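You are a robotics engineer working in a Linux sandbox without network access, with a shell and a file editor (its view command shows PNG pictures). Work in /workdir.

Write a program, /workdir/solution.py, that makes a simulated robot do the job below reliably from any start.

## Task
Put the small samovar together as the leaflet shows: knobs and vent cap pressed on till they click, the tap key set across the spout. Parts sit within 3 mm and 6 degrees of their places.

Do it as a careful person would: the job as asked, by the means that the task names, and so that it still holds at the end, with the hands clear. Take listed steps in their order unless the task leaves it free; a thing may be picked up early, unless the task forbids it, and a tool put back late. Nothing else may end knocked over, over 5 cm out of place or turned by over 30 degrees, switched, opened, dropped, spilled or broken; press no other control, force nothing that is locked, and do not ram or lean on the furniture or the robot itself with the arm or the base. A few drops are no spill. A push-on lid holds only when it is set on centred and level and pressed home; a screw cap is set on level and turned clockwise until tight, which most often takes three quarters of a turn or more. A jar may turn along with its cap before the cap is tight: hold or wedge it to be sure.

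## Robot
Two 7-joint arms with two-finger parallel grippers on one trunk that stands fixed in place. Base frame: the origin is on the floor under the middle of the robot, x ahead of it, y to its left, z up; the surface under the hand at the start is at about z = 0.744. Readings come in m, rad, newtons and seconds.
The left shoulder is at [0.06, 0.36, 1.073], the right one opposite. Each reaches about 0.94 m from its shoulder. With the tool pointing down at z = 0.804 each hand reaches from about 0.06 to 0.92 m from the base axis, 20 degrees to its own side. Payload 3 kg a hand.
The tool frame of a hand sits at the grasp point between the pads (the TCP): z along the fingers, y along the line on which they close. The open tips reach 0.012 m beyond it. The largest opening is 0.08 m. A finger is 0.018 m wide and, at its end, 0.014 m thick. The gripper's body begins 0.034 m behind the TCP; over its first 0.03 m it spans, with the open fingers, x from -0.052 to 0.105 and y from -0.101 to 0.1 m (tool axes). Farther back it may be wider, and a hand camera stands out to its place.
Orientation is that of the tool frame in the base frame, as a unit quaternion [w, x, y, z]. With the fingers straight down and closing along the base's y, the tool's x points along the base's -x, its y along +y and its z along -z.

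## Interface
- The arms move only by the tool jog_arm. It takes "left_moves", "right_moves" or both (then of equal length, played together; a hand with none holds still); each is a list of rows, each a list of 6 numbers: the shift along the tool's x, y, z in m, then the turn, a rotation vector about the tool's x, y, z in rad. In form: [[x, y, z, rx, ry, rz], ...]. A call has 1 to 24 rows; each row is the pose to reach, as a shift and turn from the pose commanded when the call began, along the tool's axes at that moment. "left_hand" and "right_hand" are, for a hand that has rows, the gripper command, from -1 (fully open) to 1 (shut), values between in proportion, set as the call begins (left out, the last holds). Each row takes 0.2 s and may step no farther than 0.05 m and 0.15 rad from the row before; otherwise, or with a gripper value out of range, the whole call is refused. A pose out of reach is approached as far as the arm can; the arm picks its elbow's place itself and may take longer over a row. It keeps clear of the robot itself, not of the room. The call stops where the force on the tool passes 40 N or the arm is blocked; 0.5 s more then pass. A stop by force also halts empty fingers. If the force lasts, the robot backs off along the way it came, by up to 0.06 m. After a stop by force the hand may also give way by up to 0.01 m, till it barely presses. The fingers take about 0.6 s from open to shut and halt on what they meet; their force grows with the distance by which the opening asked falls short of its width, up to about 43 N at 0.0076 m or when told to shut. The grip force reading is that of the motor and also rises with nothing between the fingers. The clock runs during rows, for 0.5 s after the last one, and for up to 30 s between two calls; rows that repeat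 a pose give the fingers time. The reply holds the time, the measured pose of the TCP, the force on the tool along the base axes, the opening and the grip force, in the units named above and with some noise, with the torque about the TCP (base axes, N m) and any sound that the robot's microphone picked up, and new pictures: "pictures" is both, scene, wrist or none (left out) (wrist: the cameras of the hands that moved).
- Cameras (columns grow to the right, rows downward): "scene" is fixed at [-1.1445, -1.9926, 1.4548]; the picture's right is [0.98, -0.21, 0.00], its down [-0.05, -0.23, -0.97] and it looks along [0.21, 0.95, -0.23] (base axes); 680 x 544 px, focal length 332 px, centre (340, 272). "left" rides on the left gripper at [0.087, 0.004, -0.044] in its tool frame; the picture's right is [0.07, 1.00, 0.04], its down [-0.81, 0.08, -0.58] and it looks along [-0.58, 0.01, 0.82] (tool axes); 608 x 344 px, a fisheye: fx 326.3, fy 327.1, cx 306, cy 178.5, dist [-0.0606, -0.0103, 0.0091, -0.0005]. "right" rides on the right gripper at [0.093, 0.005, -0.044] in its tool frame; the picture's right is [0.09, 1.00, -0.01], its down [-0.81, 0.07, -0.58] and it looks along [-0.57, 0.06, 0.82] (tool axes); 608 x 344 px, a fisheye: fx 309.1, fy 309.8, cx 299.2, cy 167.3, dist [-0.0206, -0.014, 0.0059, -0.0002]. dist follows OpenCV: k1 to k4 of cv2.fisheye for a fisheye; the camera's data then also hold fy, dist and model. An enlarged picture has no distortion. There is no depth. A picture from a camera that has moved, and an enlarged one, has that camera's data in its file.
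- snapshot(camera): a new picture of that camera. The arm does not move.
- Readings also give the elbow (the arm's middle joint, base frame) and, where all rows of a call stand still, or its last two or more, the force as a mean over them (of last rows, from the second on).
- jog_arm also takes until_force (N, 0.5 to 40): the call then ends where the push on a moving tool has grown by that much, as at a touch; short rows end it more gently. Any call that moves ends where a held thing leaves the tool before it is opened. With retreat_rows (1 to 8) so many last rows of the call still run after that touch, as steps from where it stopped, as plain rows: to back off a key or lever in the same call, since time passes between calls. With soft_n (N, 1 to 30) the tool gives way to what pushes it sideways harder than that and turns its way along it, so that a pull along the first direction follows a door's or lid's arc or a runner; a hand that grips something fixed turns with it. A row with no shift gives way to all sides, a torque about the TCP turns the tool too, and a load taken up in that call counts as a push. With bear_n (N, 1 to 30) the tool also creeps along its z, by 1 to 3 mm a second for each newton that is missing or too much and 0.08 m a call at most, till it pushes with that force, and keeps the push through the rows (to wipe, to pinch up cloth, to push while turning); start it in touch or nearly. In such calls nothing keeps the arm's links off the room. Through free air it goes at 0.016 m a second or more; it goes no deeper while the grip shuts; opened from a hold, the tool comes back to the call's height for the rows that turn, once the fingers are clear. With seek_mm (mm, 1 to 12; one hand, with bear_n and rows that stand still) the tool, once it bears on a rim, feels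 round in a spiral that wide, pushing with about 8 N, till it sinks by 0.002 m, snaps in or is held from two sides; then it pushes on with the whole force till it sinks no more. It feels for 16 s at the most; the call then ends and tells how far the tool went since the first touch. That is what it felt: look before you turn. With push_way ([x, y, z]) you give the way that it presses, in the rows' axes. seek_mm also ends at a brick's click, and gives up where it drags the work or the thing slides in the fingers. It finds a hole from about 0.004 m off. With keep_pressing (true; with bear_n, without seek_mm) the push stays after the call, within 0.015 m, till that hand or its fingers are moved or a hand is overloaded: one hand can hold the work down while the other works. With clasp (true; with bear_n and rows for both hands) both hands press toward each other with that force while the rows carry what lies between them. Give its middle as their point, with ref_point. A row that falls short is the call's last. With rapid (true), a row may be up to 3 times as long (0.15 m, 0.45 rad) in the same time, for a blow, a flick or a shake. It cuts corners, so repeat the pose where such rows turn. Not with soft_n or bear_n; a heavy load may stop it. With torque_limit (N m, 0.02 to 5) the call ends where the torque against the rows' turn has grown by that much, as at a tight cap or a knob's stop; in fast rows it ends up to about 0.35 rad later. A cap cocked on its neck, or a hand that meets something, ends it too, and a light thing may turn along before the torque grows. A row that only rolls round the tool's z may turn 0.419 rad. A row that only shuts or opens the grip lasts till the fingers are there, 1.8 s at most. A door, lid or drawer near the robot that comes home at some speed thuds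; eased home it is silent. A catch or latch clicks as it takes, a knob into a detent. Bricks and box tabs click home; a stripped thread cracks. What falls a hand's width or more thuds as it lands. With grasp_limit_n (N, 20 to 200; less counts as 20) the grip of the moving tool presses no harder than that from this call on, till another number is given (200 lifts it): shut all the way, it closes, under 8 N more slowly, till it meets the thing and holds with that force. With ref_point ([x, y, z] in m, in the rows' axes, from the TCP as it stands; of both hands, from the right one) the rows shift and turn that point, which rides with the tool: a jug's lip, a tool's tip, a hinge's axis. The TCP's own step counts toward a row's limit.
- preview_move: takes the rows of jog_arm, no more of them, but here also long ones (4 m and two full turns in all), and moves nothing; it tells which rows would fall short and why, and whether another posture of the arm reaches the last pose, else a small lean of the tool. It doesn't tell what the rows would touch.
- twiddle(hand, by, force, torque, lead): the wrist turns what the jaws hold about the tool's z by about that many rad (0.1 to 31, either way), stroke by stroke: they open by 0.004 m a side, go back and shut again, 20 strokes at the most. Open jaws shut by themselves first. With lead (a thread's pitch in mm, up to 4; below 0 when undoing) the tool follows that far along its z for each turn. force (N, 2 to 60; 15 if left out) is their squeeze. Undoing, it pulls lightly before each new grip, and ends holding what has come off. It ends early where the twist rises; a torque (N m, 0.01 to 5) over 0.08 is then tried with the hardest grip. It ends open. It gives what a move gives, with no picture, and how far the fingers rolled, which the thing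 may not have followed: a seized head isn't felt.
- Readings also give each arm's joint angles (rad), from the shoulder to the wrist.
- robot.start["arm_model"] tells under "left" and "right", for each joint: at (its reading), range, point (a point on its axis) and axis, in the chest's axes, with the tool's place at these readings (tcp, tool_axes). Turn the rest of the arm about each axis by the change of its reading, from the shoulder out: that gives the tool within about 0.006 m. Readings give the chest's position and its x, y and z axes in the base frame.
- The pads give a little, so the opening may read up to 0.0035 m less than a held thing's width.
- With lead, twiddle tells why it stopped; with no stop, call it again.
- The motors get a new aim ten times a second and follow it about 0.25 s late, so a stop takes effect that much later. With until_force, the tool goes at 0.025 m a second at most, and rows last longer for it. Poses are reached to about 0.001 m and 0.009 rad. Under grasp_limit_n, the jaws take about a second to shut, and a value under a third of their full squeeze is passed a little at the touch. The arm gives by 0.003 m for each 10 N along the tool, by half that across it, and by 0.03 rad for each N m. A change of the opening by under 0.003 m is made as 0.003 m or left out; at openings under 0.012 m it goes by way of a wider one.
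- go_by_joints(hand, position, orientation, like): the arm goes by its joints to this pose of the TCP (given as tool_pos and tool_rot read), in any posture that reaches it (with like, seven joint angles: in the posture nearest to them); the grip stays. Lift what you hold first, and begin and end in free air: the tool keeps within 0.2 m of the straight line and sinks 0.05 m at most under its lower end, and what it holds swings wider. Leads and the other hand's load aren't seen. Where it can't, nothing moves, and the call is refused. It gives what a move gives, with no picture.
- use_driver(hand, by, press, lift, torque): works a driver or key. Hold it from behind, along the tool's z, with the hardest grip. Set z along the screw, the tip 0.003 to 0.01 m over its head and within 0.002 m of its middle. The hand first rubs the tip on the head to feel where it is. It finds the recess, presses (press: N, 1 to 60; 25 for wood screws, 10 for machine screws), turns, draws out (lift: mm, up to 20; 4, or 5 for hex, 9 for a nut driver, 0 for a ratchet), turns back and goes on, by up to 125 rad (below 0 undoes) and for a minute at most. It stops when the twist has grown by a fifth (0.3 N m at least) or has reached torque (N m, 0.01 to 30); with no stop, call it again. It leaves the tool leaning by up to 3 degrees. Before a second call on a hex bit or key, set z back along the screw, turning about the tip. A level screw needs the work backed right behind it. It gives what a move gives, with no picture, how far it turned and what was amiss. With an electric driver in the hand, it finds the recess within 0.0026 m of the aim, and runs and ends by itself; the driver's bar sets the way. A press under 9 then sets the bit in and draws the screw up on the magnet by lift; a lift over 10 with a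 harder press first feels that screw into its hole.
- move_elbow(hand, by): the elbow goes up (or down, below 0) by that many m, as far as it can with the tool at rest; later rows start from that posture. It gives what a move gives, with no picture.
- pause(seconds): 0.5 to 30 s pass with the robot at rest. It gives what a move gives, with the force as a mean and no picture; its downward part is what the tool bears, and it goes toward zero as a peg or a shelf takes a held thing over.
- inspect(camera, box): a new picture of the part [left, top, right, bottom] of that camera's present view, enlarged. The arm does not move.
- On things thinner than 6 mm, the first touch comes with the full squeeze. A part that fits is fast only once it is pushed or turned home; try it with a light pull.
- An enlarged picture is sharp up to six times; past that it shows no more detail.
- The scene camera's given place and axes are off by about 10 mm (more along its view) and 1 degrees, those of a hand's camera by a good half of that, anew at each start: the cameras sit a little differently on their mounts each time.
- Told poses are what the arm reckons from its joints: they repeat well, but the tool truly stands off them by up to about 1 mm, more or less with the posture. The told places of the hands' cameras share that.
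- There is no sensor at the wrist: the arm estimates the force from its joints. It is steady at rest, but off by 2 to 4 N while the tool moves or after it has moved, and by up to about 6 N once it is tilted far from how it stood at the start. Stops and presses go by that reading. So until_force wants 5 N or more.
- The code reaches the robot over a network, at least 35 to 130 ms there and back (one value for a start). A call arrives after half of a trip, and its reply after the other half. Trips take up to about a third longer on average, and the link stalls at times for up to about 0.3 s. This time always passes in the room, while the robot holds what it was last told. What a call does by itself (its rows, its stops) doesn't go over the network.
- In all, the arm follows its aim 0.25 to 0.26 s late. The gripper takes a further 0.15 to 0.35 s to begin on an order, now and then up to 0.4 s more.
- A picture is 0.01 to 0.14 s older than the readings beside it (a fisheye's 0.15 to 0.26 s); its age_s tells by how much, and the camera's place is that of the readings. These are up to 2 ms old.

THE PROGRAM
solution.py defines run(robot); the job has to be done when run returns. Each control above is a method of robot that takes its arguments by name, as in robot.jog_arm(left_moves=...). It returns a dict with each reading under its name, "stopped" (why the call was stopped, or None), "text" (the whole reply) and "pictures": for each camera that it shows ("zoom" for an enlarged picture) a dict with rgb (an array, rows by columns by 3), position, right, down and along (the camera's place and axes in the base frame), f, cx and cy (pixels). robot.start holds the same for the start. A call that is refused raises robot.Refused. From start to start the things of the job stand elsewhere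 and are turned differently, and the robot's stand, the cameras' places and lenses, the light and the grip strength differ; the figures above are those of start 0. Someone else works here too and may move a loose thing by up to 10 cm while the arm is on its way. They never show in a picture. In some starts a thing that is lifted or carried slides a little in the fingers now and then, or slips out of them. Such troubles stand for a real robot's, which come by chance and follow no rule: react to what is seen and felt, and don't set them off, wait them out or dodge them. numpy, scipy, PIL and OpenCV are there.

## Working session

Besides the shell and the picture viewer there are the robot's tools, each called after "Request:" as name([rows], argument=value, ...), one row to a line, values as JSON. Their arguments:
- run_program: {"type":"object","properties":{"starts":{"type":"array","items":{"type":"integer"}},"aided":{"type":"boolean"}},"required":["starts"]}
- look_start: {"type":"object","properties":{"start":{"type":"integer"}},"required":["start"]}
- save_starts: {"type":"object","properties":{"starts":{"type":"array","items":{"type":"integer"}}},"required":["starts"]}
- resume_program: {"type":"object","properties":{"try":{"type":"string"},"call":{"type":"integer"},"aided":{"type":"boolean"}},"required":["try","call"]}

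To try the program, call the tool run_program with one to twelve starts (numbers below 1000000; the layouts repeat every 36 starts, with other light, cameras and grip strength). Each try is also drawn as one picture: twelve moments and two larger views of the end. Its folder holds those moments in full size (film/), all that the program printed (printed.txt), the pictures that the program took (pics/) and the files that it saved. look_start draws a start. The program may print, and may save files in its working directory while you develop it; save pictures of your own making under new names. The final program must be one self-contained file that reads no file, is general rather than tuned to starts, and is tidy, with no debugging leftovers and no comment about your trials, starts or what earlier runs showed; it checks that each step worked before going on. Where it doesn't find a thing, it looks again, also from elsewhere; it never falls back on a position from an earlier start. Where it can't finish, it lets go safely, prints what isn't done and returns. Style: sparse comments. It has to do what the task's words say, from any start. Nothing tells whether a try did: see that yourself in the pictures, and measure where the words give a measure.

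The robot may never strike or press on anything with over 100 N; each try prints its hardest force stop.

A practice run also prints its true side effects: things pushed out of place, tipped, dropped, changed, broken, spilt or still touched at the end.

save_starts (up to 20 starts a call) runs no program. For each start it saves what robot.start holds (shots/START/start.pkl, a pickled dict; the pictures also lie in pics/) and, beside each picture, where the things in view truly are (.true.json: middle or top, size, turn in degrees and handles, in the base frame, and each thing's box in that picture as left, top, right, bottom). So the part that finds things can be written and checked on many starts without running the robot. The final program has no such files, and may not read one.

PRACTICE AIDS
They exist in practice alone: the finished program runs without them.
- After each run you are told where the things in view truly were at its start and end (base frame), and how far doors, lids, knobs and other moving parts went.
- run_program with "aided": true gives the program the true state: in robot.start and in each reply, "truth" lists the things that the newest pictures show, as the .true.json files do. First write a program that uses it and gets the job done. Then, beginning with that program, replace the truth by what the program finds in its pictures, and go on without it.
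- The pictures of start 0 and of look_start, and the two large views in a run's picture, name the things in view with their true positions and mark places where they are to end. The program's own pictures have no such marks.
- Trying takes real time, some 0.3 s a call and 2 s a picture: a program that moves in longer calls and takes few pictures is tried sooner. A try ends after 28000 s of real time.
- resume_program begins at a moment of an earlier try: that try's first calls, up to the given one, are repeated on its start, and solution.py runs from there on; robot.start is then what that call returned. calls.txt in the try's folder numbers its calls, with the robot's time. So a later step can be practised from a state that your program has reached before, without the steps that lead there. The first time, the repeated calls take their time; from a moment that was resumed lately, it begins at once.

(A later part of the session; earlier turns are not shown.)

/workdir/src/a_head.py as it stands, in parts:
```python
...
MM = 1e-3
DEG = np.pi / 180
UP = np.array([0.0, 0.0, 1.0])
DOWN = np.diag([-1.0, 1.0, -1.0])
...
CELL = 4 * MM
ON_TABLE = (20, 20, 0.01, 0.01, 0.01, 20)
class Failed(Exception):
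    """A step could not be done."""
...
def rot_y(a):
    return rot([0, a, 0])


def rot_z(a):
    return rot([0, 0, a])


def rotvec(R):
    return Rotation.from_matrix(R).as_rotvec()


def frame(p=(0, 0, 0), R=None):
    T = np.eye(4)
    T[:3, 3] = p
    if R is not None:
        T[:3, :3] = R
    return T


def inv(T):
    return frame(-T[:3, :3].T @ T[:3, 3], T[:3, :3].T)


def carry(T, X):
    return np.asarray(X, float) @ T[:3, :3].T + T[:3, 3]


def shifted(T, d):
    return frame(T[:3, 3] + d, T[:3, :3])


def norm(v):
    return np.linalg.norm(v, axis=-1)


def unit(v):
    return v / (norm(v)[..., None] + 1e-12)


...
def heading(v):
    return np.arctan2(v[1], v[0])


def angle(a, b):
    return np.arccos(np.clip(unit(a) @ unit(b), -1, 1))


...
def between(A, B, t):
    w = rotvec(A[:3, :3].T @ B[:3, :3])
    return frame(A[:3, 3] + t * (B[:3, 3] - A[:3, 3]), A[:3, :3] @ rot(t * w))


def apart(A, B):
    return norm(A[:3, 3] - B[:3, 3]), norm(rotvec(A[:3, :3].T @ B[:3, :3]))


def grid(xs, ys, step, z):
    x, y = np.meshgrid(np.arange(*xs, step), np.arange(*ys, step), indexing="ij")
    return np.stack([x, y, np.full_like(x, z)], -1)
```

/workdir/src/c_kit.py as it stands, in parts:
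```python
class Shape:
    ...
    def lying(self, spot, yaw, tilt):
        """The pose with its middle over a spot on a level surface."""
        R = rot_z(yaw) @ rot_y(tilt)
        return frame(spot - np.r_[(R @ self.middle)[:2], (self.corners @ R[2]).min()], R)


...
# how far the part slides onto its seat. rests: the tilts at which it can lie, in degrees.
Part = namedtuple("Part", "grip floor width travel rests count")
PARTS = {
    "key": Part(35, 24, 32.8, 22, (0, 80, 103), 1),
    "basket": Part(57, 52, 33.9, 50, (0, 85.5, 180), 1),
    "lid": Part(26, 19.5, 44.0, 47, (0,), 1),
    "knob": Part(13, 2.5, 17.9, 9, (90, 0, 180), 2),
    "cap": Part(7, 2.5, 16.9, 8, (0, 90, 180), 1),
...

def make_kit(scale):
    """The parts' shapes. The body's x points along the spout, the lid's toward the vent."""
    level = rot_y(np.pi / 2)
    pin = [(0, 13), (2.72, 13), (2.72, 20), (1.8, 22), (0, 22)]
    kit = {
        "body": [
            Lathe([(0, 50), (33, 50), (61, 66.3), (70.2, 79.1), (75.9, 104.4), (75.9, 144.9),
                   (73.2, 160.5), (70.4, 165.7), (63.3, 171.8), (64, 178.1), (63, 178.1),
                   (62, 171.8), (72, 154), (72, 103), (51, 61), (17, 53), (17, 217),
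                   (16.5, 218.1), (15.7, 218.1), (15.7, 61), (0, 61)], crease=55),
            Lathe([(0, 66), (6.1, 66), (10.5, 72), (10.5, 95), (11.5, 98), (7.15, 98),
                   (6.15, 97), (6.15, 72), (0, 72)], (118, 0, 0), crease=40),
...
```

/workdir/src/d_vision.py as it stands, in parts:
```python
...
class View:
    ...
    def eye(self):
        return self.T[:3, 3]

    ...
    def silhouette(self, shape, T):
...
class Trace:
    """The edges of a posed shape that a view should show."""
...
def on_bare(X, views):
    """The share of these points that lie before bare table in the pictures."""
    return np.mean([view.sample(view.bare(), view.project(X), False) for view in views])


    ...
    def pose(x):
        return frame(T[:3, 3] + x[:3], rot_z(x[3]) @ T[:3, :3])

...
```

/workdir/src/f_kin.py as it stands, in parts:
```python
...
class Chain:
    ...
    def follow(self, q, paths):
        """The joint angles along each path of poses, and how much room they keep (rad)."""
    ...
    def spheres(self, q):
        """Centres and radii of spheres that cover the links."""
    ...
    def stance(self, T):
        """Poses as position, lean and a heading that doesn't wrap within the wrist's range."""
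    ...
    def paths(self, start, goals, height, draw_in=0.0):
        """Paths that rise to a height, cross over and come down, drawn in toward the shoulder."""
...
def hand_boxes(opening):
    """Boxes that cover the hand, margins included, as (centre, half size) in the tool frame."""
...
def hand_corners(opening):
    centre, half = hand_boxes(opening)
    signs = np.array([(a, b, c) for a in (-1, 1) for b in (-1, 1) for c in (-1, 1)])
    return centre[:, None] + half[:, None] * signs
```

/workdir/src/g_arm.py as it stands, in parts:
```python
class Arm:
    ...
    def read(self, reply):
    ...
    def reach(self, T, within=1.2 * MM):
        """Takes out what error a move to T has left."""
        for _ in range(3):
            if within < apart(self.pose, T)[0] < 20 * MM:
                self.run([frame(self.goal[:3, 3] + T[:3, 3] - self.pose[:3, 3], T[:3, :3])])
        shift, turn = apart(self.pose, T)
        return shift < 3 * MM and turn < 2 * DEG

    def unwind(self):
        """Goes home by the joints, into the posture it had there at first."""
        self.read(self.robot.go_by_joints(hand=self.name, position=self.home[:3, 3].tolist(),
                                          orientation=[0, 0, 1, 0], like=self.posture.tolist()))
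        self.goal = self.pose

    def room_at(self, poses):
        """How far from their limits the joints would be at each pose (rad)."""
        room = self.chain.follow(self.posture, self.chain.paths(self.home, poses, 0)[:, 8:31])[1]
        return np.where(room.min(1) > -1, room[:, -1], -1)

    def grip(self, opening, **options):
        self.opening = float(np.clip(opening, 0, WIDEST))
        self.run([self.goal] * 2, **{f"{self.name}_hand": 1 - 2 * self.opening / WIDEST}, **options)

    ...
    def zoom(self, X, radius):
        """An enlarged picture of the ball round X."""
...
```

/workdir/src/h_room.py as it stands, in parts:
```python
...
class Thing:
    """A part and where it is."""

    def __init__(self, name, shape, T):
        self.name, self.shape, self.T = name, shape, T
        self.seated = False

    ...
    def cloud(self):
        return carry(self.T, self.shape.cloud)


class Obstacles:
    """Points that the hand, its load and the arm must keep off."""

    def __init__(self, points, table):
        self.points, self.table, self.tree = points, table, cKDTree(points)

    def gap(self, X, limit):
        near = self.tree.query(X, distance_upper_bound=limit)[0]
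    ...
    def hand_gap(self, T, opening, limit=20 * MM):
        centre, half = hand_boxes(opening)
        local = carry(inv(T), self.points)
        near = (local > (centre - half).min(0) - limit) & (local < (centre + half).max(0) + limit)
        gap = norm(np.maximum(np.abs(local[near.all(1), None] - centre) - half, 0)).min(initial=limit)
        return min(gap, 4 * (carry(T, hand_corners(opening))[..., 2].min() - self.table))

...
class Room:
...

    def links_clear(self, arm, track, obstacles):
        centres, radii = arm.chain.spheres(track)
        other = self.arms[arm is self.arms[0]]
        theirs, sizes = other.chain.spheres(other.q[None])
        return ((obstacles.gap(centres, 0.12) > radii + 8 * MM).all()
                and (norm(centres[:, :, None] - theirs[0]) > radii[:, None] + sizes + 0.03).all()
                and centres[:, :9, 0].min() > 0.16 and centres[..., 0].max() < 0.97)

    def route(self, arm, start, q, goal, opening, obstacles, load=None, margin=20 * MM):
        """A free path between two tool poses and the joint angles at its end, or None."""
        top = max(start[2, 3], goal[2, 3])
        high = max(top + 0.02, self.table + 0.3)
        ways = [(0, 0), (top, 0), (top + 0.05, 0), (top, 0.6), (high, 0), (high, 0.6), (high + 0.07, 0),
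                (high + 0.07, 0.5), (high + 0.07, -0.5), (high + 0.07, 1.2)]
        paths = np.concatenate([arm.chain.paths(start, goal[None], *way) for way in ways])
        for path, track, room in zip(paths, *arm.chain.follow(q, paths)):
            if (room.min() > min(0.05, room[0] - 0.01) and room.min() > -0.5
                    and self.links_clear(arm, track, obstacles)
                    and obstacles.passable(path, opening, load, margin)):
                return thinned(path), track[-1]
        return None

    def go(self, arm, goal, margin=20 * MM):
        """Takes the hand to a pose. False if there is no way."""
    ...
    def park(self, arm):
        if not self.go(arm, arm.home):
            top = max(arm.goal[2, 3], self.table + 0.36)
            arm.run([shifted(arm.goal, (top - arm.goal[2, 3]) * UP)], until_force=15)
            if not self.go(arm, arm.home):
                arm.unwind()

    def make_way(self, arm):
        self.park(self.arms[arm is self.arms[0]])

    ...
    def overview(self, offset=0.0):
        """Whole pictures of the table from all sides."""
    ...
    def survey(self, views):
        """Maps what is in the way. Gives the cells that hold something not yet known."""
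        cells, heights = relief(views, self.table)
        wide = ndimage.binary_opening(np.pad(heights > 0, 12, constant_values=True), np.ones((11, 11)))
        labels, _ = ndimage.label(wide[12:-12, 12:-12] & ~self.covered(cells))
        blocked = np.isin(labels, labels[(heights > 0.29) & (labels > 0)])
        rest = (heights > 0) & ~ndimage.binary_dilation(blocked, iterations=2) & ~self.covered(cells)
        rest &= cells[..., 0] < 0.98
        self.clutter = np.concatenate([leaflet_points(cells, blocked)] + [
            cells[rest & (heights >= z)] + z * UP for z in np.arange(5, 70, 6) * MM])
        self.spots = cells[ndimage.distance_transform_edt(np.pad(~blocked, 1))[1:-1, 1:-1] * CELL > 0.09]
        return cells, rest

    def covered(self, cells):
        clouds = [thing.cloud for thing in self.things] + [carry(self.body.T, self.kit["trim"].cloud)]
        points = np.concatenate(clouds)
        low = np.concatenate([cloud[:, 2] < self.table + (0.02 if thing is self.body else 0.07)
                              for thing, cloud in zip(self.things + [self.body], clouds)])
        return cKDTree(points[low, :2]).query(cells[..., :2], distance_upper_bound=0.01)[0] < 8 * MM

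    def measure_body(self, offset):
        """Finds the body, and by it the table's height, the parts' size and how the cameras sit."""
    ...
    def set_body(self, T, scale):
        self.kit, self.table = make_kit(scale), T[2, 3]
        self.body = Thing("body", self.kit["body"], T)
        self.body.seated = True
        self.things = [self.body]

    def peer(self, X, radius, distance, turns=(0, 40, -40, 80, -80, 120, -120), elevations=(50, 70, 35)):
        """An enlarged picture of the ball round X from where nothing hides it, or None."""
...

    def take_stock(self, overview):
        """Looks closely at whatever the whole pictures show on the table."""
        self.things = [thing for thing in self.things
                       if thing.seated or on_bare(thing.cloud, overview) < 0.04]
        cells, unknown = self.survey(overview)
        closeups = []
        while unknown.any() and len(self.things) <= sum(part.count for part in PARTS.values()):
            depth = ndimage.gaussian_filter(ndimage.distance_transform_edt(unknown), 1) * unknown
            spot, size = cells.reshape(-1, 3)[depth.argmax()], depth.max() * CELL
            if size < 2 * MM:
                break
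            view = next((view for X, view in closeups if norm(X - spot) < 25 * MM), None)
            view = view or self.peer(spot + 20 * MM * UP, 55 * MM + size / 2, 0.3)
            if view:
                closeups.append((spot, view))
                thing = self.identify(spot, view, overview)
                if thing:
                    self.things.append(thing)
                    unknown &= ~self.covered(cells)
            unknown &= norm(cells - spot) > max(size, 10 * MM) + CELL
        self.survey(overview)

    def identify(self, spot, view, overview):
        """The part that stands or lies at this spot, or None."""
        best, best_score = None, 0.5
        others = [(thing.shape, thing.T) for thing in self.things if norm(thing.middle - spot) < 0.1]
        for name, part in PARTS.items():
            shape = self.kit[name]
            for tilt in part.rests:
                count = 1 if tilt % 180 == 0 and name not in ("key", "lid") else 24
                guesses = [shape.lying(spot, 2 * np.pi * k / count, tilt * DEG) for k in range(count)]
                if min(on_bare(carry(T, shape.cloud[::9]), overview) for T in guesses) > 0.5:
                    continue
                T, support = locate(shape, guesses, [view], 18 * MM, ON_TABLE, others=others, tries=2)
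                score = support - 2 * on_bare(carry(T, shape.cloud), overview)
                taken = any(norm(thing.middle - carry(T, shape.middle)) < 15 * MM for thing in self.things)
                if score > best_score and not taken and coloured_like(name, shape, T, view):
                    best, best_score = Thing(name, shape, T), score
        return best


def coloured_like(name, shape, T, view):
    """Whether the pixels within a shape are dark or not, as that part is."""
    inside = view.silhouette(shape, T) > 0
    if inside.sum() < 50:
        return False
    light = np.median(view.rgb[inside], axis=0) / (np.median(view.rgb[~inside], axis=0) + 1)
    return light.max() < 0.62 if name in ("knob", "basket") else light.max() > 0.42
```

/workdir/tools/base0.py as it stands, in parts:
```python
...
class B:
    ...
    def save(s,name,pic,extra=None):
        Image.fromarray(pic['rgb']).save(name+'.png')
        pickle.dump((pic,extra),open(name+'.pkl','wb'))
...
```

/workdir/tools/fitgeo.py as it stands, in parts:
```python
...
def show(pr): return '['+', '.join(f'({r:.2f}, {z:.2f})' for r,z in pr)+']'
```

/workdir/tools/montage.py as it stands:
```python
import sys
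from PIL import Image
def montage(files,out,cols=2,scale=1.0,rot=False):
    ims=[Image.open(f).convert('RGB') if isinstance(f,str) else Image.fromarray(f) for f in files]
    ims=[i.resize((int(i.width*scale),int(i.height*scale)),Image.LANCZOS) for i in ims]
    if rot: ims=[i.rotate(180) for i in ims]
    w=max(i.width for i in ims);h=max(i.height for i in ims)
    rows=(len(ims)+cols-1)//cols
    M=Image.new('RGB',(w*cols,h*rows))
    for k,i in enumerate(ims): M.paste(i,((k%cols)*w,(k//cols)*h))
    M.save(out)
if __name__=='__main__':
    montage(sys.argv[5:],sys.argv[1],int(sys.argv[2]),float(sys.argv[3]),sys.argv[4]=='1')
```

View /workdir/view/m1.png

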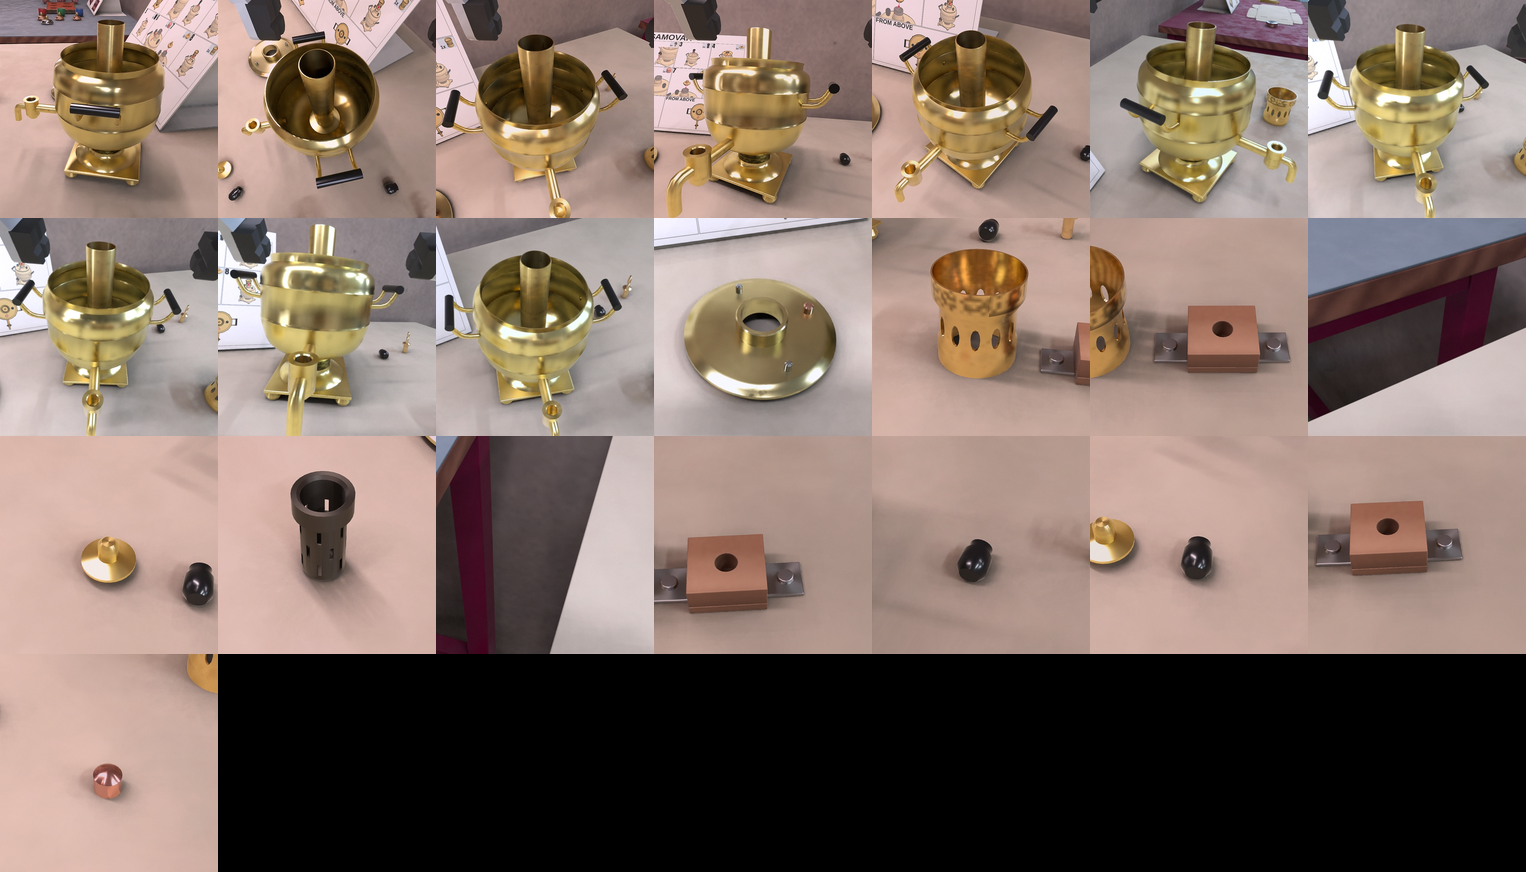

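```bash
cd /workdir && python - <<'E'
s=open('src/h_room.py').read()
s=s.replace('''        rest &= cells[..., 0] < 0.98
''','''        top = cv2.convexHull(np.argwhere(heights.T == 0).astype(np.int32))
        top = cv2.fillConvexPoly(np.zeros(rest.shape, np.uint8), top, 1)
        rest &= ndimage.binary_erosion(top, iterations=5) & (cells[..., 0] < 0.98)
''')
a=s.index("    def take_stock");b=s.index("def coloured_like")
s=s[:a]+'''    def take_stock(self, overview):
        """Looks closely at whatever the whole pictures show on the table."""
        self.things = [thing for thing in self.things
                       if thing.seated or on_bare(thing.cloud, overview) < 0.04]
        cells, unknown = self.survey(overview)
        closeups = []
        while unknown.any() and sum(thing.score > 0.75 for thing in self.things) <= len(STEPS):
            depth = ndimage.gaussian_filter(ndimage.distance_transform_edt(unknown), 1) * unknown
            spot, size = cells.reshape(-1, 3)[depth.argmax()], depth.max() * CELL
            if size < 1.5 * MM:
                break
            view = next((view for X, view in closeups if norm(X - spot) < 32 * MM), None)
            if view is None:
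                view = self.peer(spot + 20 * MM * UP, 55 * MM + size / 2, 0.3)
                closeups += [(spot, view)] if view else []
            thing = view and self.identify(spot, view, overview)
            if thing:
                self.add(thing)
                unknown &= ~self.covered(cells)
            unknown &= norm(cells - spot) > max(size, 10 * MM) + CELL
        self.survey(overview)

    def add(self, thing):
        self.things.append(thing)
        same = self.named(thing.name)
        if len(same) > STEPS.count(thing.name):
            self.things.remove(min(same, key=lambda other: other.score + other.seated))

    def named(self, name):
        return [thing for thing in self.things if thing.name == name]

    def around(self, X, radius, without=None):
        """The shapes and poses of the things that may hide a place."""
        return [(thing.shape, thing.T) for thing in self.things
                if thing is not without and norm(thing.middle - X) < radius + thing.shape.radius]

    def identify(self, spot, view, overview):
        """The part that stands or lies at this spot, or None."""
        found = []
        for name, part in PARTS.items():
            shape = self.kit[name]
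            if sum(thing.score > 0.75 for thing in self.named(name)) == STEPS.count(name):
                continue
            for tilt in part.rests:
                count = 1 if tilt % 180 == 0 and name not in KEYED else 24
                guesses = [shape.lying(spot, 2 * np.pi * k / count, tilt * DEG) for k in range(count)]
                if min(on_bare(carry(T, shape.cloud[::9]), overview) for T in guesses) > 0.5:
                    continue
                T, support = locate(shape, guesses, [view], 18 * MM, ON_TABLE, others=self.around(spot, 0.03))
                thing = Thing(name, shape, T, support - 2 * on_bare(carry(T, shape.cloud), overview))
                if (thing.score > 0.5 and coloured_like(thing, view)
                        and all(norm(other.middle - thing.middle) > 15 * MM for other in self.things)):
                    found.append(thing)
        return max(found, key=lambda thing: thing.score, default=None)


def coloured_like(thing, view):
    """Whether the pixels within a thing are dark or not, as that part is."""
    inside = view.silhouette(thing.shape, thing.T) > 0
    if inside.sum() < 50:
        return False
    light = np.median(view.rgb[inside], axis=0) / (np.median(view.rgb[~inside], axis=0) + 1)
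    return light.max() < 0.7 if thing.name in ("knob", "basket") else light.max() > 0.4


'''
s=s.replace('''    def __init__(self, name, shape, T):
        self.name, self.shape, self.T = name, shape, T
''','''    def __init__(self, name, shape, T, score=1.0):
        self.name, self.shape, self.T, self.score = name, shape, T, score
''')
open('src/h_room.py','w').write(s)
s=open('src/c_kit.py').read()
s=s.replace("travel rests count","travel rests").replace("), 1),\n    \"","  )),\n    \"").replace("), 2),\n","  )),\n").replace("), 1),\n}","  )),\n}").replace("  )),","))," )
s=s.replace('''}


def make_kit''','''}
STEPS = ("key", "basket", "lid", "knob", "knob", "cap", "damper", "crown")
KEYED = {"key": 2, "lid": 1}
CLICKS = ("knob", "cap")
# What each part goes on, and where its foot then is in that one's frame, in mm.
SEATS = {
    "key": ("body", [(118, 0, 76)]),
    "basket": ("body", [(0, 0, 168.1)]),
    "lid": ("body", [(0, 0, 172.1)]),
    "knob": ("lid", [(0, 47, 13), (0, -47, 13)]),
    "cap": ("lid", [(47, 0, 13)]),
    "damper": ("basket", [(0, 0, 55)]),
    "crown": ("lid", [(0, 0, 13)]),
}


def make_kit''')
open('src/c_kit.py','w').write(s)
s=open('src/f_kin.py').read()
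s+='''class Fingers:
    """The fingers, as something that hides a held part from the camera."""

    def __init__(self, opening):
        self.centre, self.half = (boxes[:8] for boxes in hand_boxes(opening))

    def hides(self, X, eye):
        ray = (eye - X)[:, None] + 1e-12
        a, b = ((self.centre + s * self.half - X[:, None]) / ray for s in (-1, 1))
        return (np.maximum(a, b).min(2) > np.minimum(a, b).max(2).clip(0)).any(1)


'''
open('src/f_kin.py','w').write(s)
E
sed -n '/^PARTS/,/^}/p' src/c_kit.py
cat > src/i_plan.py <<'E'
# ---------------------------------------------------------------- planning

Plan = namedtuple("Plan", "arm grip goal cost")
APPROACH = 50 * MM
HOVER = 12 * MM


def spun(a):
    return frame(R=rot_z(a))


def backed(T, distance=APPROACH):
    return shifted(T, -distance * T[:3, 2])


def line(A, B, n=6):
    return [between(A, B, t) for t in np.linspace(0, 1, n)]


def standing(T):
    return abs(T[2, 2]) > np.cos(25 * DEG)


def grips(thing, goal, table):
    """Tool poses in the part's frame that close across its axis, at all the leans worth trying."""
    upright = min(thing.T[2, 2], goal[2, 2]) > 0.9
    leans = np.arange(-30, 31, 10) if upright else np.r_[-135:-34:10, 35:136:10]
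    tips = hand_corners(0)[:2].reshape(-1, 3)
    for flip, lean in itertools.product((0,) if upright else (0, np.pi), leans):
        R = rot_z(flip) @ rot_y(-lean * DEG) @ DOWN
        G = backed(frame(thing.size("grip") * UP, R), 3 * MM)
        G = shifted(G, max(0, thing.size("floor") - carry(G, tips)[:, 2].min()) * UP)
        for T in (thing.T, goal):
            G = shifted(G, max(0, table + 1.3 * MM - carry(T @ G, tips)[:, 2].min()) * T[2, :3])
        if (thing.T @ G)[2, 2] < -0.6 and (goal @ G)[2, 2] < 0.1:
            yield G


def spins(thing, T):
    if not standing(T):
        return np.zeros(1)
    return np.arange(0, 360, 180 if thing.name == "key" else 15) * DEG


def reach_cost(arm, poses):
    room = arm.room_at(poses)
    twist = arm.chain.stance(poses)[:, 6] - heading((poses[:, :3, 3] - arm.chain.shoulder).T)
    return np.where(room > 0.07, (np.maximum(0.4 - room, 0) / 0.2) ** 2 + 0.2 * twist ** 2, np.inf)


def pose_costs(room, poses, thing, obstacles, rise):
    """What each arm makes of each tool pose."""
    flat = poses.reshape(-1, 4, 4)
    costs = np.array([np.maximum(reach_cost(arm, flat), reach_cost(arm, frame(rise * UP) @ flat))
                      for arm in room.arms])
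    for k in np.flatnonzero(np.isfinite(costs).any(0)):
        gap = obstacles.hand_gap(flat[k], thing.opening)
        if gap < 1.5 * MM:
            costs[:, k] = np.inf
        else:
            sideways = obstacles.hand_gap(shifted(flat[k], 6 * MM * UP), thing.opening)
            costs[:, k] += max(0, 4 - gap / MM) ** 2 / 4 + max(0, 14 - sideways / MM) ** 2 / 30
    return costs.reshape(2, *poses.shape[:2])


def plan_move(room, thing, goal, limit=np.inf):
    """The best way to take a thing to a goal pose in one go, or None."""
    holds = np.array(list(grips(thing, goal, room.table)))
    if not len(holds):
        return None
    obstacles = room.obstacles(thing)
    first, last = (np.array([spun(a) for a in spins(thing, T)]) for T in (thing.T, goal))
    picks, places = thing.T @ first @ holds[:, None], goal @ last @ holds[:, None]
    cost = (pose_costs(room, picks, thing, obstacles, 0.03)[..., None]
            + pose_costs(room, places, thing, obstacles, thing.size("travel"))[:, :, None])
    for poses in (picks, places):
        cost += (np.arccos(np.clip(-poses[:, 0, 2, 2], -1, 1)) / (45 * DEG))[:, None, None] ** 2
    if thing.name == "lid":
        between_pins = np.abs(np.sin(2 * spins(thing, goal))) > 0.8
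        cost[:, :, ~np.diag(between_pins)] = np.inf
    for _ in range(14):
        a, h, i, j = np.unravel_index(cost.argmin(), cost.shape)
        if not cost[a, h, i, j] < limit:
            break
        plan = Plan(room.arms[a], first[i] @ holds[h], goal @ last[j] @ inv(first[i]), cost[a, h, i, j])
        trouble = rehearse(room, thing, plan, obstacles)
        if trouble is None:
            return plan
        cost[a, :, i] += 0.2 * (trouble != "place")
        cost[a, :, :, j] += 0.2 * (trouble != "pick")
        cost[a, h, slice(None) if trouble == "place" else i, slice(None) if trouble == "pick" else j] = np.inf
    return None


def rehearse(room, thing, plan, obstacles):
    """Which stretch of a plan would not work, or None."""
    arm = plan.arm
    pick, place = thing.T @ plan.grip, plan.goal @ plan.grip
    lifted = shifted(pick, room.rise(thing, thing.T) * UP)
    hover = shifted(place, room.rise(thing, plan.goal) * UP)

    def stroke(found, *poses):
        path = np.concatenate([line(A, B) for A, B in zip(poses, poses[1:])])
        track, room_left = arm.chain.follow(found[1], path[None])
        free = (room_left.min() > 0.05 and room.links_clear(arm, track[0], obstacles, parked=True)
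                and all(obstacles.hand_gap(T, thing.opening) > 1.4 * MM for T in path))
        return track[0, -1] if free else None

    found = room.route(arm, arm.home, arm.posture, backed(pick), thing.opening, obstacles, parked=True)
    q = stroke(found, backed(pick), pick, lifted) if found else None
    if q is None:
        return "pick"
    load = carry(inv(plan.grip), thing.shape.cloud)
    found = room.route(arm, lifted, q, hover, thing.size("width"), obstacles, load, parked=True)
    if not found:
        return "carry"
    return "place" if stroke(found, hover, place, backed(place)) is None else None


E
cat > src/j_job.py <<'E'
# ---------------------------------------------------------------- the job

class Lost(Failed):
    """Something is not where it was."""


class Job(Room):
    """Takes the parts one by one to their seats."""

    def assemble(self):
        for arm in self.arms:
            self.park(arm)
        self.take_stock(self.measure_body(0.0))
        for name in STEPS:
            for attempt in range(6):
                try:
                    self.fit(name)
                    break
                except Failed as trouble:
                    print(f"{name}: {trouble}")
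                    self.recover(isinstance(trouble, Lost), attempt)
            else:
                raise Failed(f"the {name} could not be fitted")

    def recover(self, lost, attempt):
        for arm in self.arms:
            if arm.load:
                raise Failed("still holding")
        if lost:
            self.take_stock(self.overview(0.04 * (attempt % 3 - 1)))

    def seats(self, name):
        """The free seats for a part."""
        host, places = SEATS[name]
        host = self.named(host)[0]
        poses = [host.T @ frame(np.array(p) * MM * host.shape.scale) for p in places]
        taken = [thing.T for thing in self.named(name) if thing.seated]
        return [T for T in poses if all(apart(T, other)[0] > 0.02 for other in taken)]

    def fit(self, name):
        for _ in range(4):
            loose = [thing for thing in self.named(name) if not thing.seated]
            if not loose:
                raise Lost("it is not to be seen")
            plans = [(plan_move(self, thing, seat), thing) for thing in loose for seat in self.seats(name)]
            plan, thing = min(plans, key=lambda p: p[0].cost if p[0] else np.inf)
            detour = None
            if plan is None or plan.cost > 9:
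                detour = self.plan_detour(thing, plan.cost - 2 if plan else np.inf)
            if detour:
                self.pick(thing, detour)
                self.set_down(detour.arm, detour.goal)
            elif plan:
                self.pick(thing, plan)
                return self.insert(plan.arm, plan.goal)
            else:
                break
        raise Failed("no way was found to bring it to its seat")

    def plan_detour(self, thing, limit):
        """A move to a free spot from which the thing is easier to fit."""
        free = self.obstacles(thing).points
        clear = cKDTree(free[:, :2]).query(self.spots[:, :2])[0]
        merit = 3 * np.minimum(clear - thing.shape.radius, 0.09) - norm((self.spots[:, :2] - (0.5, 0)) * (1, 0.4))
        merit[clear < thing.shape.radius + 0.015] = -np.inf
        seats = self.seats(thing.name)
        tilt = angle(thing.T[:3, 2], UP)
        for _ in range(6):
            if not np.isfinite(merit.max()):
                break
            spot = self.spots[merit.argmax()]
            merit[norm(self.spots - spot) < 0.1] = -np.inf
            if tilt < 25 * DEG:
                goals = [frame(spot, seats[0][:3, :3])]
            else:
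                rest = tilt if tilt < 160 * DEG else sorted(PARTS[thing.name].rests)[1] * DEG
                goals = [thing.shape.lying(spot, yaw * DEG, rest) for yaw in (180, 135, 225, 90, 270)]
            for goal in goals:
                now, thing.T = thing.T, goal
                onward = any(plan_move(self, thing, seat, limit) for seat in seats)
                thing.T = now
                plan = onward and plan_move(self, thing, goal)
                if plan:
                    return plan
        return None

    def look_again(self, arm, thing, radius, doubt, level=True, focus=None, span=None):
        """A thing's pose and support in a new picture."""
        focus = thing.middle if focus is None else focus
        view = arm.zoom(focus, span or thing.shape.radius + radius)
        others = self.around(focus, 0.05, thing) + [(Fingers(arm.width), view.told @ inv(arm.mount))]
        return locate(thing.shape, [thing.T], [view], radius, doubt, level, others=others)

    def pick(self, thing, plan):
        arm = plan.arm
        self.make_way(arm)
        arm.grip(thing.opening)
        if not self.go(arm, backed(thing.T @ plan.grip)):
            self.park(arm)
            if not self.go(arm, backed(thing.T @ plan.grip)):
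                arm.unwind()
                raise Failed("the arm found no way to it")
        T, support = self.look_again(arm, thing, 12 * MM, ON_TABLE)
        if support < 0.5:
            self.things.remove(thing)
            raise Lost("it is no longer where it was")
        (shift, turn), thing.T = apart(thing.T, T), T
        if shift > 4 * MM or turn > 8 * DEG:
            raise Failed("it has shifted")
        target = T @ plan.grip
        stop = arm.run([backed(target, 0.8 * APPROACH)]) or arm.run([target], 10 * MM, until_force=12)
        if stop or not arm.reach(target, 0.8 * MM):
            arm.run([backed(target)])
            raise Lost("the fingers met something on the way down")
        arm.grip(0)
        arm.load, arm.hold = thing, inv(arm.pose) @ T
        self.check_load(arm)
        arm.run([shifted(arm.goal, self.rise(thing, T) * UP)], 15 * MM)
        self.check_load(arm)

    def check_load(self, arm):
        thing = arm.load
        if not -5 * MM < arm.width - thing.size("width") < 2 * MM:
            self.release(arm)
            self.things.remove(thing)
            raise Lost("it is not in the fingers")

    def release(self, arm):
        thing, arm.load = arm.load, None
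        thing.T = arm.pose @ arm.hold
        arm.grip(max(thing.opening, arm.width + 8 * MM))
        arm.run([backed(arm.goal)], 15 * MM)

    def look_at_load(self, arm):
        """Measures how the part sits in the fingers."""
        thing = arm.load
        thing.T = arm.pose @ arm.hold
        view = arm.zoom(thing.middle, thing.shape.radius + 8 * MM)
        tool = view.told @ inv(arm.mount)
        guesses = [tool @ frame(R=rot_y(a * DEG)) @ arm.hold for a in (0, -5, 5, -11, 11, -18, 18)]
        others = [(Fingers(arm.width), tool)]
        T, support = locate(thing.shape, guesses, [view], 6 * MM, (2, 1, 2, 2, 5, 2), False, tool[:3, :3], others)
        if support > 0.4:
            arm.hold = inv(tool) @ T
        thing.T = tool @ arm.hold
        return support

    def carry_over(self, arm, goal):
        try:
            there = self.go(arm, shifted(goal, self.rise(arm.load, goal) * UP) @ inv(arm.hold))
        finally:
            arm.rest()
            self.check_load(arm)
        if not there:
            raise Failed("the arm found no way to carry it")
        arm.load.T = arm.pose @ arm.hold

    def set_down(self, arm, goal):
        self.carry_over(arm, goal)
        thing = arm.load
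        self.look_at_load(arm)
        target = goal @ inv(arm.hold)
        arm.run([shifted(target, 8 * MM * UP)], 15 * MM)
        arm.run([target], 2 * MM, until_force=7)
        self.release(arm)
        thing.T = goal

    def look_at_seat(self, arm, goal):
        """The goal pose anew, from a picture of what the part goes on."""
        thing = arm.load
        host = self.named(SEATS[thing.name][0])[0]
        mouth = goal[:3, 3] + 0.5 * thing.size("travel") * UP
        T, support = self.look_again(arm, host, 4 * MM, (2, 2, 0.2, 0.01, 0.01, 1), focus=mouth, span=0.05)
        if support < 0.3:
            raise Lost(f"the {host.name} is no longer where it was")
        goal, host.T = T @ inv(host.T) @ goal, T
        return goal

    def insert(self, arm, goal):
        thing = arm.load
        travel = thing.size("travel")
        self.carry_over(arm, goal)
        for attempt in range(3):
            goal = self.look_at_seat(arm, goal)
            for _ in range(3):
                self.look_at_load(arm)
                target = goal @ inv(arm.hold)
                hover = shifted(target, (travel + HOVER) * UP)
                shift, turn = apart(arm.pose, hover)
                if shift < 3 * MM and turn < 3 * DEG:
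                    break
                arm.run([hover])
            above = shifted(target, (travel + 4 * MM) * UP)
            arm.run([above], 5 * MM)
            arm.reach(above, 0.6 * MM)
            depths = np.r_[2:9:2, 12:travel / MM:5, travel / MM + np.r_[2:11:2]] * MM
            start = arm.goal
            arm.run([shifted(start, -d * UP) for d in depths], until_force=7)
            self.check_load(arm)
            left = arm.pose[2, 3] - target[2, 3]
            if thing.name in CLICKS and left < travel - 1.5 * MM:
                self.press(arm)
                break
            if left < 1.5 * MM:
                break
            arm.run([hover], 10 * MM)
        else:
            raise Failed("it would not go in")
        self.release(arm)
        thing.T = goal
        thing.T, support = self.look_again(arm, thing, 4 * MM, (2, 2, 2, 2, 2, 3), level=False)
        thing.seated = True

    def press(self, arm):
        along = arm.goal[:3, 2]
        way = -UP - along * along[2]
        arm.run([shifted(arm.goal, 20 * MM * unit(way))], MM, until_force=30)


def run(robot):
    Job(robot).assemble()
E
python - <<'E'
s=open('/workdir/src/h_room.py').read()
s=s.replace('''        return carry(self.T, self.shape.cloud)

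''','''        return carry(self.T, self.shape.cloud)

    @property
    def opening(self):
        return self.size("width") + 10 * MM

    def size(self, what):
        return getattr(PARTS[self.name], what) * MM * self.shape.scale

''',1)
s=s.replace('''    def links_clear(self, arm, track, obstacles):''','''    def rise(self, thing, T):
        """How far a thing at T has to go up to be free."""
        return thing.size("travel") + HOVER if T[2, 3] > self.table + 0.068 else 40 * MM

    def links_clear(self, arm, track, obstacles, parked=False):''')
s=s.replace("other.chain.spheres(other.q[None])","other.chain.spheres((other.posture if parked else other.q)[None])")
s=s.replace("load=None, margin=20 * MM):","load=None, margin=20 * MM, parked=False):").replace("self.links_clear(arm, track, obstacles)\n","self.links_clear(arm, track, obstacles, parked)\n")
open('/workdir/src/h_room.py','w').write(s)
E
cat > tools/x_debug.py <<'E'
import pickle as _pk, time as _tm, traceback as _tb
from PIL import Image as _Im
np.set_printoptions(precision=2,suppress=True,linewidth=200)
_L=open('log.txt','w');_S=dict(n=0,job=None,truth=None,call=0,t=0)
def log(*a): print('[%d %.0fs]'%(_S['call'],_S['t']),*a,file=_L,flush=True)
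def _d(A,B):
    return 'd=%s r=%s'%((B[:3,3]-A[:3,3])*1000,np.round(rotvec(B[:3,:3]@A[:3,:3].T)/DEG,1))
class _R:
    def __init__(s,r): s.r=r;s.start=r.start;s.Refused=r.Refused
    def __getattr__(s,n):
        def f(**k):
            r=getattr(s.r,n)(**k);_S['call']+=1;_S['t']=r.get('time_s',_S['t'])
            extra=[l for l in r['text'].splitlines() if not l.startswith(('left_','right_','time_s','chest','truth'))]
            if n not in('snapshot','inspect') and (extra or 'until_force' in k or 'bear_n' in k or any(x.endswith('_hand') for x in k)):
                h='left' if 'left_moves' in k else 'right'
                log('   ',n,h,{a:(round(b,2) if isinstance(b,float) else b) for a,b in k.items() if 'moves' not in a},r[h+'_tool_pos'],'F',r[h+'_force'],'w',r[h+'_grip_width'],' | '.join(extra)[:260])
            return r
        return f
_loc=locate
def locate(shape,guesses,views,radius,doubt,level=True,axes=np.eye(3),others=(),**k):
    T,s=_loc(shape,guesses,views,radius,doubt,level,axes,others,**k)
    who=_tb.extract_stack()[-2].name
    if who=='look_again':who=_tb.extract_stack()[-3].name
    if who not in('identify','sighting'):
        name=[n for n,x in _S['job'].kit.items() if x is shape][0];v=views[0];_S['n']+=1
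        log('  fit%03d'%_S['n'],who,name,'sup %.2f'%s,_d(guesses[0],T))
        im=v.rgb.copy();t=Trace(shape,T,v,others)
        for q,o in zip(t.uv,t.weight):cv2.circle(im,tuple(np.round(q*16).astype(int)),14,(0,255,0) if o==1 else (0,200,255),-1,cv2.LINE_AA,4)
        _Im.fromarray(im).save('fit%03d.jpg'%_S['n'],quality=90)
    return T,s
_pm=plan_move
def plan_move(room,thing,goal,*a):
    t=_tm.process_time();p=_pm(room,thing,goal,*a)
    log('  plan',thing.name,thing.middle,'->',goal[:3,3],p and '%s cost %.1f lean %.0f/%.0f'%(p.arm.name,p.cost,angle((thing.T@p.grip)[:3,2],-UP)/DEG,angle((p.goal@p.grip)[:3,2],-UP)/DEG),'%.1fs'%(_tm.process_time()-t));return p
def _wrap(cls,n,show=lambda s,r:''):
    f=getattr(cls,n)
    def g(s,*a,**k):
        try:r=f(s,*a,**k)
        except Failed as e: log(n,'FAILED',e);raise
        log(n,[x for x in a if isinstance(x,str)],show(s,r));return r
    setattr(cls,n,g)
def _state(s,name):
    _pk.dump(dict(things=[(t.name,t.T) for t in s.things],seated=[t.seated for t in s.things],scale=s.body.shape.scale,cams={a.name:a.camera.error for a in s.arms},clutter=s.clutter,spots=s.spots),open(name,'wb'))
def _stock(s,r):
    _state(s,'state.pkl' if not _S.get('st') else 'state%d.pkl'%_S['call']);_S['st']=1
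    return ' '.join('%s %.2f'%(t.name,t.score) for t in s.things)
_wrap(Job,'fit');_wrap(Job,'take_stock',_stock);_wrap(Job,'identify',lambda s,r:r and '%s %.2f %s tilt %.0f'%(r.name,r.score,r.middle,angle(r.T[:3,2],UP)/DEG))
_init=Job.__init__
def _i(s,r):_init(s,r);_S['job']=s
Job.__init__=_i
_run=run
def run(robot):
    try:_run(_R(robot))
    except Exception: log(_tb.format_exc());print('CRASH',_tb.format_exc().splitlines()[-1])
    if _S['job'] and _S['job'].body:_state(_S['job'],'end.pkl')
E
cat >> tools/lib.py <<'E'
class FakeRobot:
    def __init__(s,n): s.start=pickle.load(open(f'/workdir/shots/{n}/start.pkl','rb'))
def loadjob(f,n=0):
    st=pickle.load(open(f,'rb'));j=Job(FakeRobot(n));j.set_body(st['things'][0][1],st['scale'])
    for (name,T),se in list(zip(st['things'],st.get('seated',[0]*20)))[1:]: j.things.append(Thing(name,j.kit[name],T));j.things[-1].seated=se
    j.clutter=st['clutter'];j.spots=st.get('spots',grid((0.41,0.8),(-0.45,0.4),0.004,j.table).reshape(-1,3))
    for a in j.arms:a.camera.error=st['cams'][a.name];a.goal=a.pose=a.home;a.q=a.posture
    return j
E
cat > tools/t10.py <<'E'
from lib import *
for f in sys.argv[1:]:
    j=loadjob(f);out=[]
    for name in STEPS:
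        t0=time.time();o=name
        for _ in range(3):
            loose=[t for t in j.named(name) if not t.seated]
            if not loose:break
            plan,thing=min([(plan_move(j,t,s),t) for t in loose for s in j.seats(name)],key=lambda p:p[0].cost if p[0] else np.inf)
            o+=' '+(plan and '%s %.1f (%.0f/%.0f)'%(plan.arm.name[0],plan.cost,angle((thing.T@plan.grip)[:3,2],-UP)/DEG,angle((plan.goal@plan.grip)[:3,2],-UP)/DEG) or 'none')
            d=j.plan_detour(thing,plan.cost-2 if plan else np.inf) if plan is None or plan.cost>9 else None
            if d: thing.T=d.goal;o+=' detour %.1f'%d.cost;continue
            thing.T=plan.goal if plan else j.seats(name)[0];thing.seated=True;break
        out.append(o+' %.0fs'%(time.time()-t0))
    print(f.split('/')[-2],' | '.join(out))
E
cd tools && python t10.py ../runs/010_start0/state.pkl
```

```text
PARTS = {
    "key": Part(35, 24, 32.8, 22, (0, 80, 103)),
    "basket": Part(57, 52, 33.9, 50, (0, 85.5, 180)),
    "lid": Part(26, 19.5, 44.0, 47, (0,)),
    "knob": Part(13, 2.5, 17.9, 9, (90, 0, 180)),
    "cap": Part(7, 2.5, 16.9, 8, (0, 90, 180)),
    "damper": Part(18, 13, 13.0, 7, (0, 141)),
    "crown": Part(55, 44, 57.9, 63, (0, 86.2, 180)),
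}
010_start0 key 0s | basket r 0.6 (10/10) 1s | lid r 1.0 (10/10) 1s | knob r 5.9 (15/75) 2s | knob none 28s | cap r 1.6 (10/10) 1s | damper r 0.2 (0/0) 1s | crown r 0.0 (0/0) 1s
```

```bash
cd /workdir/tools && cat > t11.py <<'E'
from lib import *
j=loadjob('../runs/010_start0/state.pkl')
for n in('basket','lid'):t=j.named(n)[0];t.T=j.seats(n)[0];t.seated=True
t=j.named('knob')[1];ob=j.obstacles(t)
for seat in j.seats('knob'):
    print('pin',heading(seat[:3,3]-j.body.T[:3,3])/DEG)
    for G in grips(t,seat,j.table):
        P=np.array([seat@spun(a)@G for a in spins(t,seat)]);lean=angle(P[0][:3,2],-UP)/DEG
        if lean>70:continue
        r=[a.room_at(P) for a in j.arms]
        print(' lean %.0f cam %s'%(lean,'up' if P[0][2,0]>0 else 'down'),G[:3,3]*1000,' '.join('%d:%.0f/%.2f/%.2f'%(heading(-p[:3,2])/DEG,ob.hand_gap(p,t.opening)*1000,a,b) for p,a,b in zip(P,*r) if ob.hand_gap(p,t.opening)>0 and max(a,b)>0))
E
python t11.py
```

```text
pin -114.95750504056933
 lean 45 cam down [-6.7276  0.     16.5818] -159:2/-1.00/0.84 -144:2/-1.00/1.07 -129:2/-1.00/1.12 -114:2/-1.00/1.17 -99:3/-1.00/1.05 -84:2/-1.00/0.86 -69:2/-1.00/0.62
 lean 55 cam down [-7.1267  0.     16.2442] -144:3/-1.00/0.84 -129:2/-1.00/1.08 -114:2/-1.00/1.13 -99:2/-1.00/1.05 -84:3/-1.00/0.82 -69:2/-1.00/0.52
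 lean 65 cam down [-7.0839  0.     15.4871] -144:3/-1.00/0.20 -129:2/-1.00/0.83 -114:2/-1.00/1.06 -99:2/-1.00/1.00 -84:3/-1.00/0.78 -69:3/-1.00/0.42
 lean 65 cam up [-7.0839  0.     15.4871] -144:3/-1.00/0.13 -129:2/-1.00/1.02 -114:2/-1.00/1.17 -99:2/-1.00/1.04 -84:3/-1.00/0.79 -69:3/-1.00/0.43
 lean 55 cam up [-7.1267  0.     16.2442] -159:2/-1.00/0.09 -144:3/-1.00/0.35 -129:2/-1.00/1.09 -114:2/-1.00/1.09 -99:2/-1.00/1.06 -84:3/-1.00/0.83 -69:2/-1.00/0.53
 lean 45 cam up [-6.7276  0.     16.5818] -159:2/-1.00/0.15 -144:2/-1.00/0.32 -129:2/-1.00/0.84 -114:2/-1.00/0.92 -99:3/-1.00/1.02 -84:2/-1.00/0.87 -69:2/-1.00/0.63
pin 65.04249495943064
 lean 45 cam down [-6.7276  0.     16.5818] 110:2/-1.00/0.04
 lean 55 cam down [-7.1267  0.     16.2442] 110:2/0.08/-0.04
 lean 65 cam down [-7.0839  0.     15.4871] 110:3/0.16/-0.10
 lean 65 cam up [-7.0839  0.     15.4871] 95:3/-1.00/0.18 110:3/-0.41/0.65
 lean 55 cam up [-7.1267  0.     16.2442] 95:3/-1.00/0.30 110:2/-0.49/0.68
 lean 45 cam up [-6.7276  0.     16.5818] 95:2/-1.00/0.40 110:2/-1.00/0.71
```

```bash
cd /workdir/tools && cat > t11.py <<'E'
import lib
from lib import *
j=loadjob('../runs/010_start0/state.pkl')
for n in('basket','lid'):t=j.named(n)[0];t.T=j.seats(n)[0];t.seated=True
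t=j.named('knob')[1];ob=j.obstacles(t)
_r=lib.rehearse
def rh(room,thing,plan,ob):
    r=_r(room,thing,plan,ob);pk=thing.T@plan.grip;pl=plan.goal@plan.grip;a=plan.arm
    q=a.chain.follow(a.posture,a.chain.paths(a.home,pl[None],0))[0][:,-1]
    print(r,a.name,'%.1f'%plan.cost,a.chain.stance(pk)[3:],a.chain.stance(pl)[3:],j.links_clear(a,q,ob),np.round([ob.hand_gap(shifted(pl,z*UP),t.opening)*1000 for z in(0,.005,.01,.021)],1));return r
lib.rehearse=rh
seat=j.seats('knob')[1]
for yaw in(180,90):
    t.T=t.shape.lying(np.array([0.5,-0.1,j.table]),yaw*DEG,np.pi/2);print(yaw,plan_move(j,t,seat))
E
python t11.py
```

```text
None right 6.2 [ 0.     -0.2618  0.     -0.    ] [-1.2297 -0.4486  0.      1.9206] True [2.5 5.9 7.2 9.3]
180 Plan(arm=<lib.Arm object at 0x7fa793155d10>, grip=array([[ 0.2588, -0.    ,  0.9659, -0.0066],
       [-0.    , -1.    , -0.    ,  0.    ],
       [ 0.9659,  0.    , -0.2588,  0.0143],
       [ 0.    ,  0.    ,  0.    ,  1.    ]]), goal=array([[ 0.3427,  0.9394,  0.    ,  0.7838],
       [-0.9394,  0.3427,  0.    , -0.2056],
       [ 0.    ,  0.    ,  1.    ,  0.9247],
       [ 0.    ,  0.    ,  0.    ,  1.    ]]), cost=np.float64(6.162002300112919))
None left 7.1 [-0.4363  0.      0.      1.5708] [-1.0658 -0.3888  0.     -1.221 ] True [2.8 6.6 8.7 9.2]
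90 Plan(arm=<lib.Arm object at 0x7fa7931902f0>, grip=array([[-0.4226,  0.    ,  0.9063, -0.0071],
       [ 0.    ,  1.    ,  0.    ,  0.    ],
       [-0.9063,  0.    , -0.4226,  0.0155],
       [ 0.    ,  0.    ,  0.    ,  1.    ]]), goal=array([[ 0.3427,  0.9394,  0.    ,  0.7838],
       [-0.9394,  0.3427,  0.    , -0.2056],
       [ 0.    ,  0.    ,  1.    ,  0.9247],
       [ 0.    ,  0.    ,  0.    ,  1.    ]]), cost=np.float64(7.070507365962904))
```

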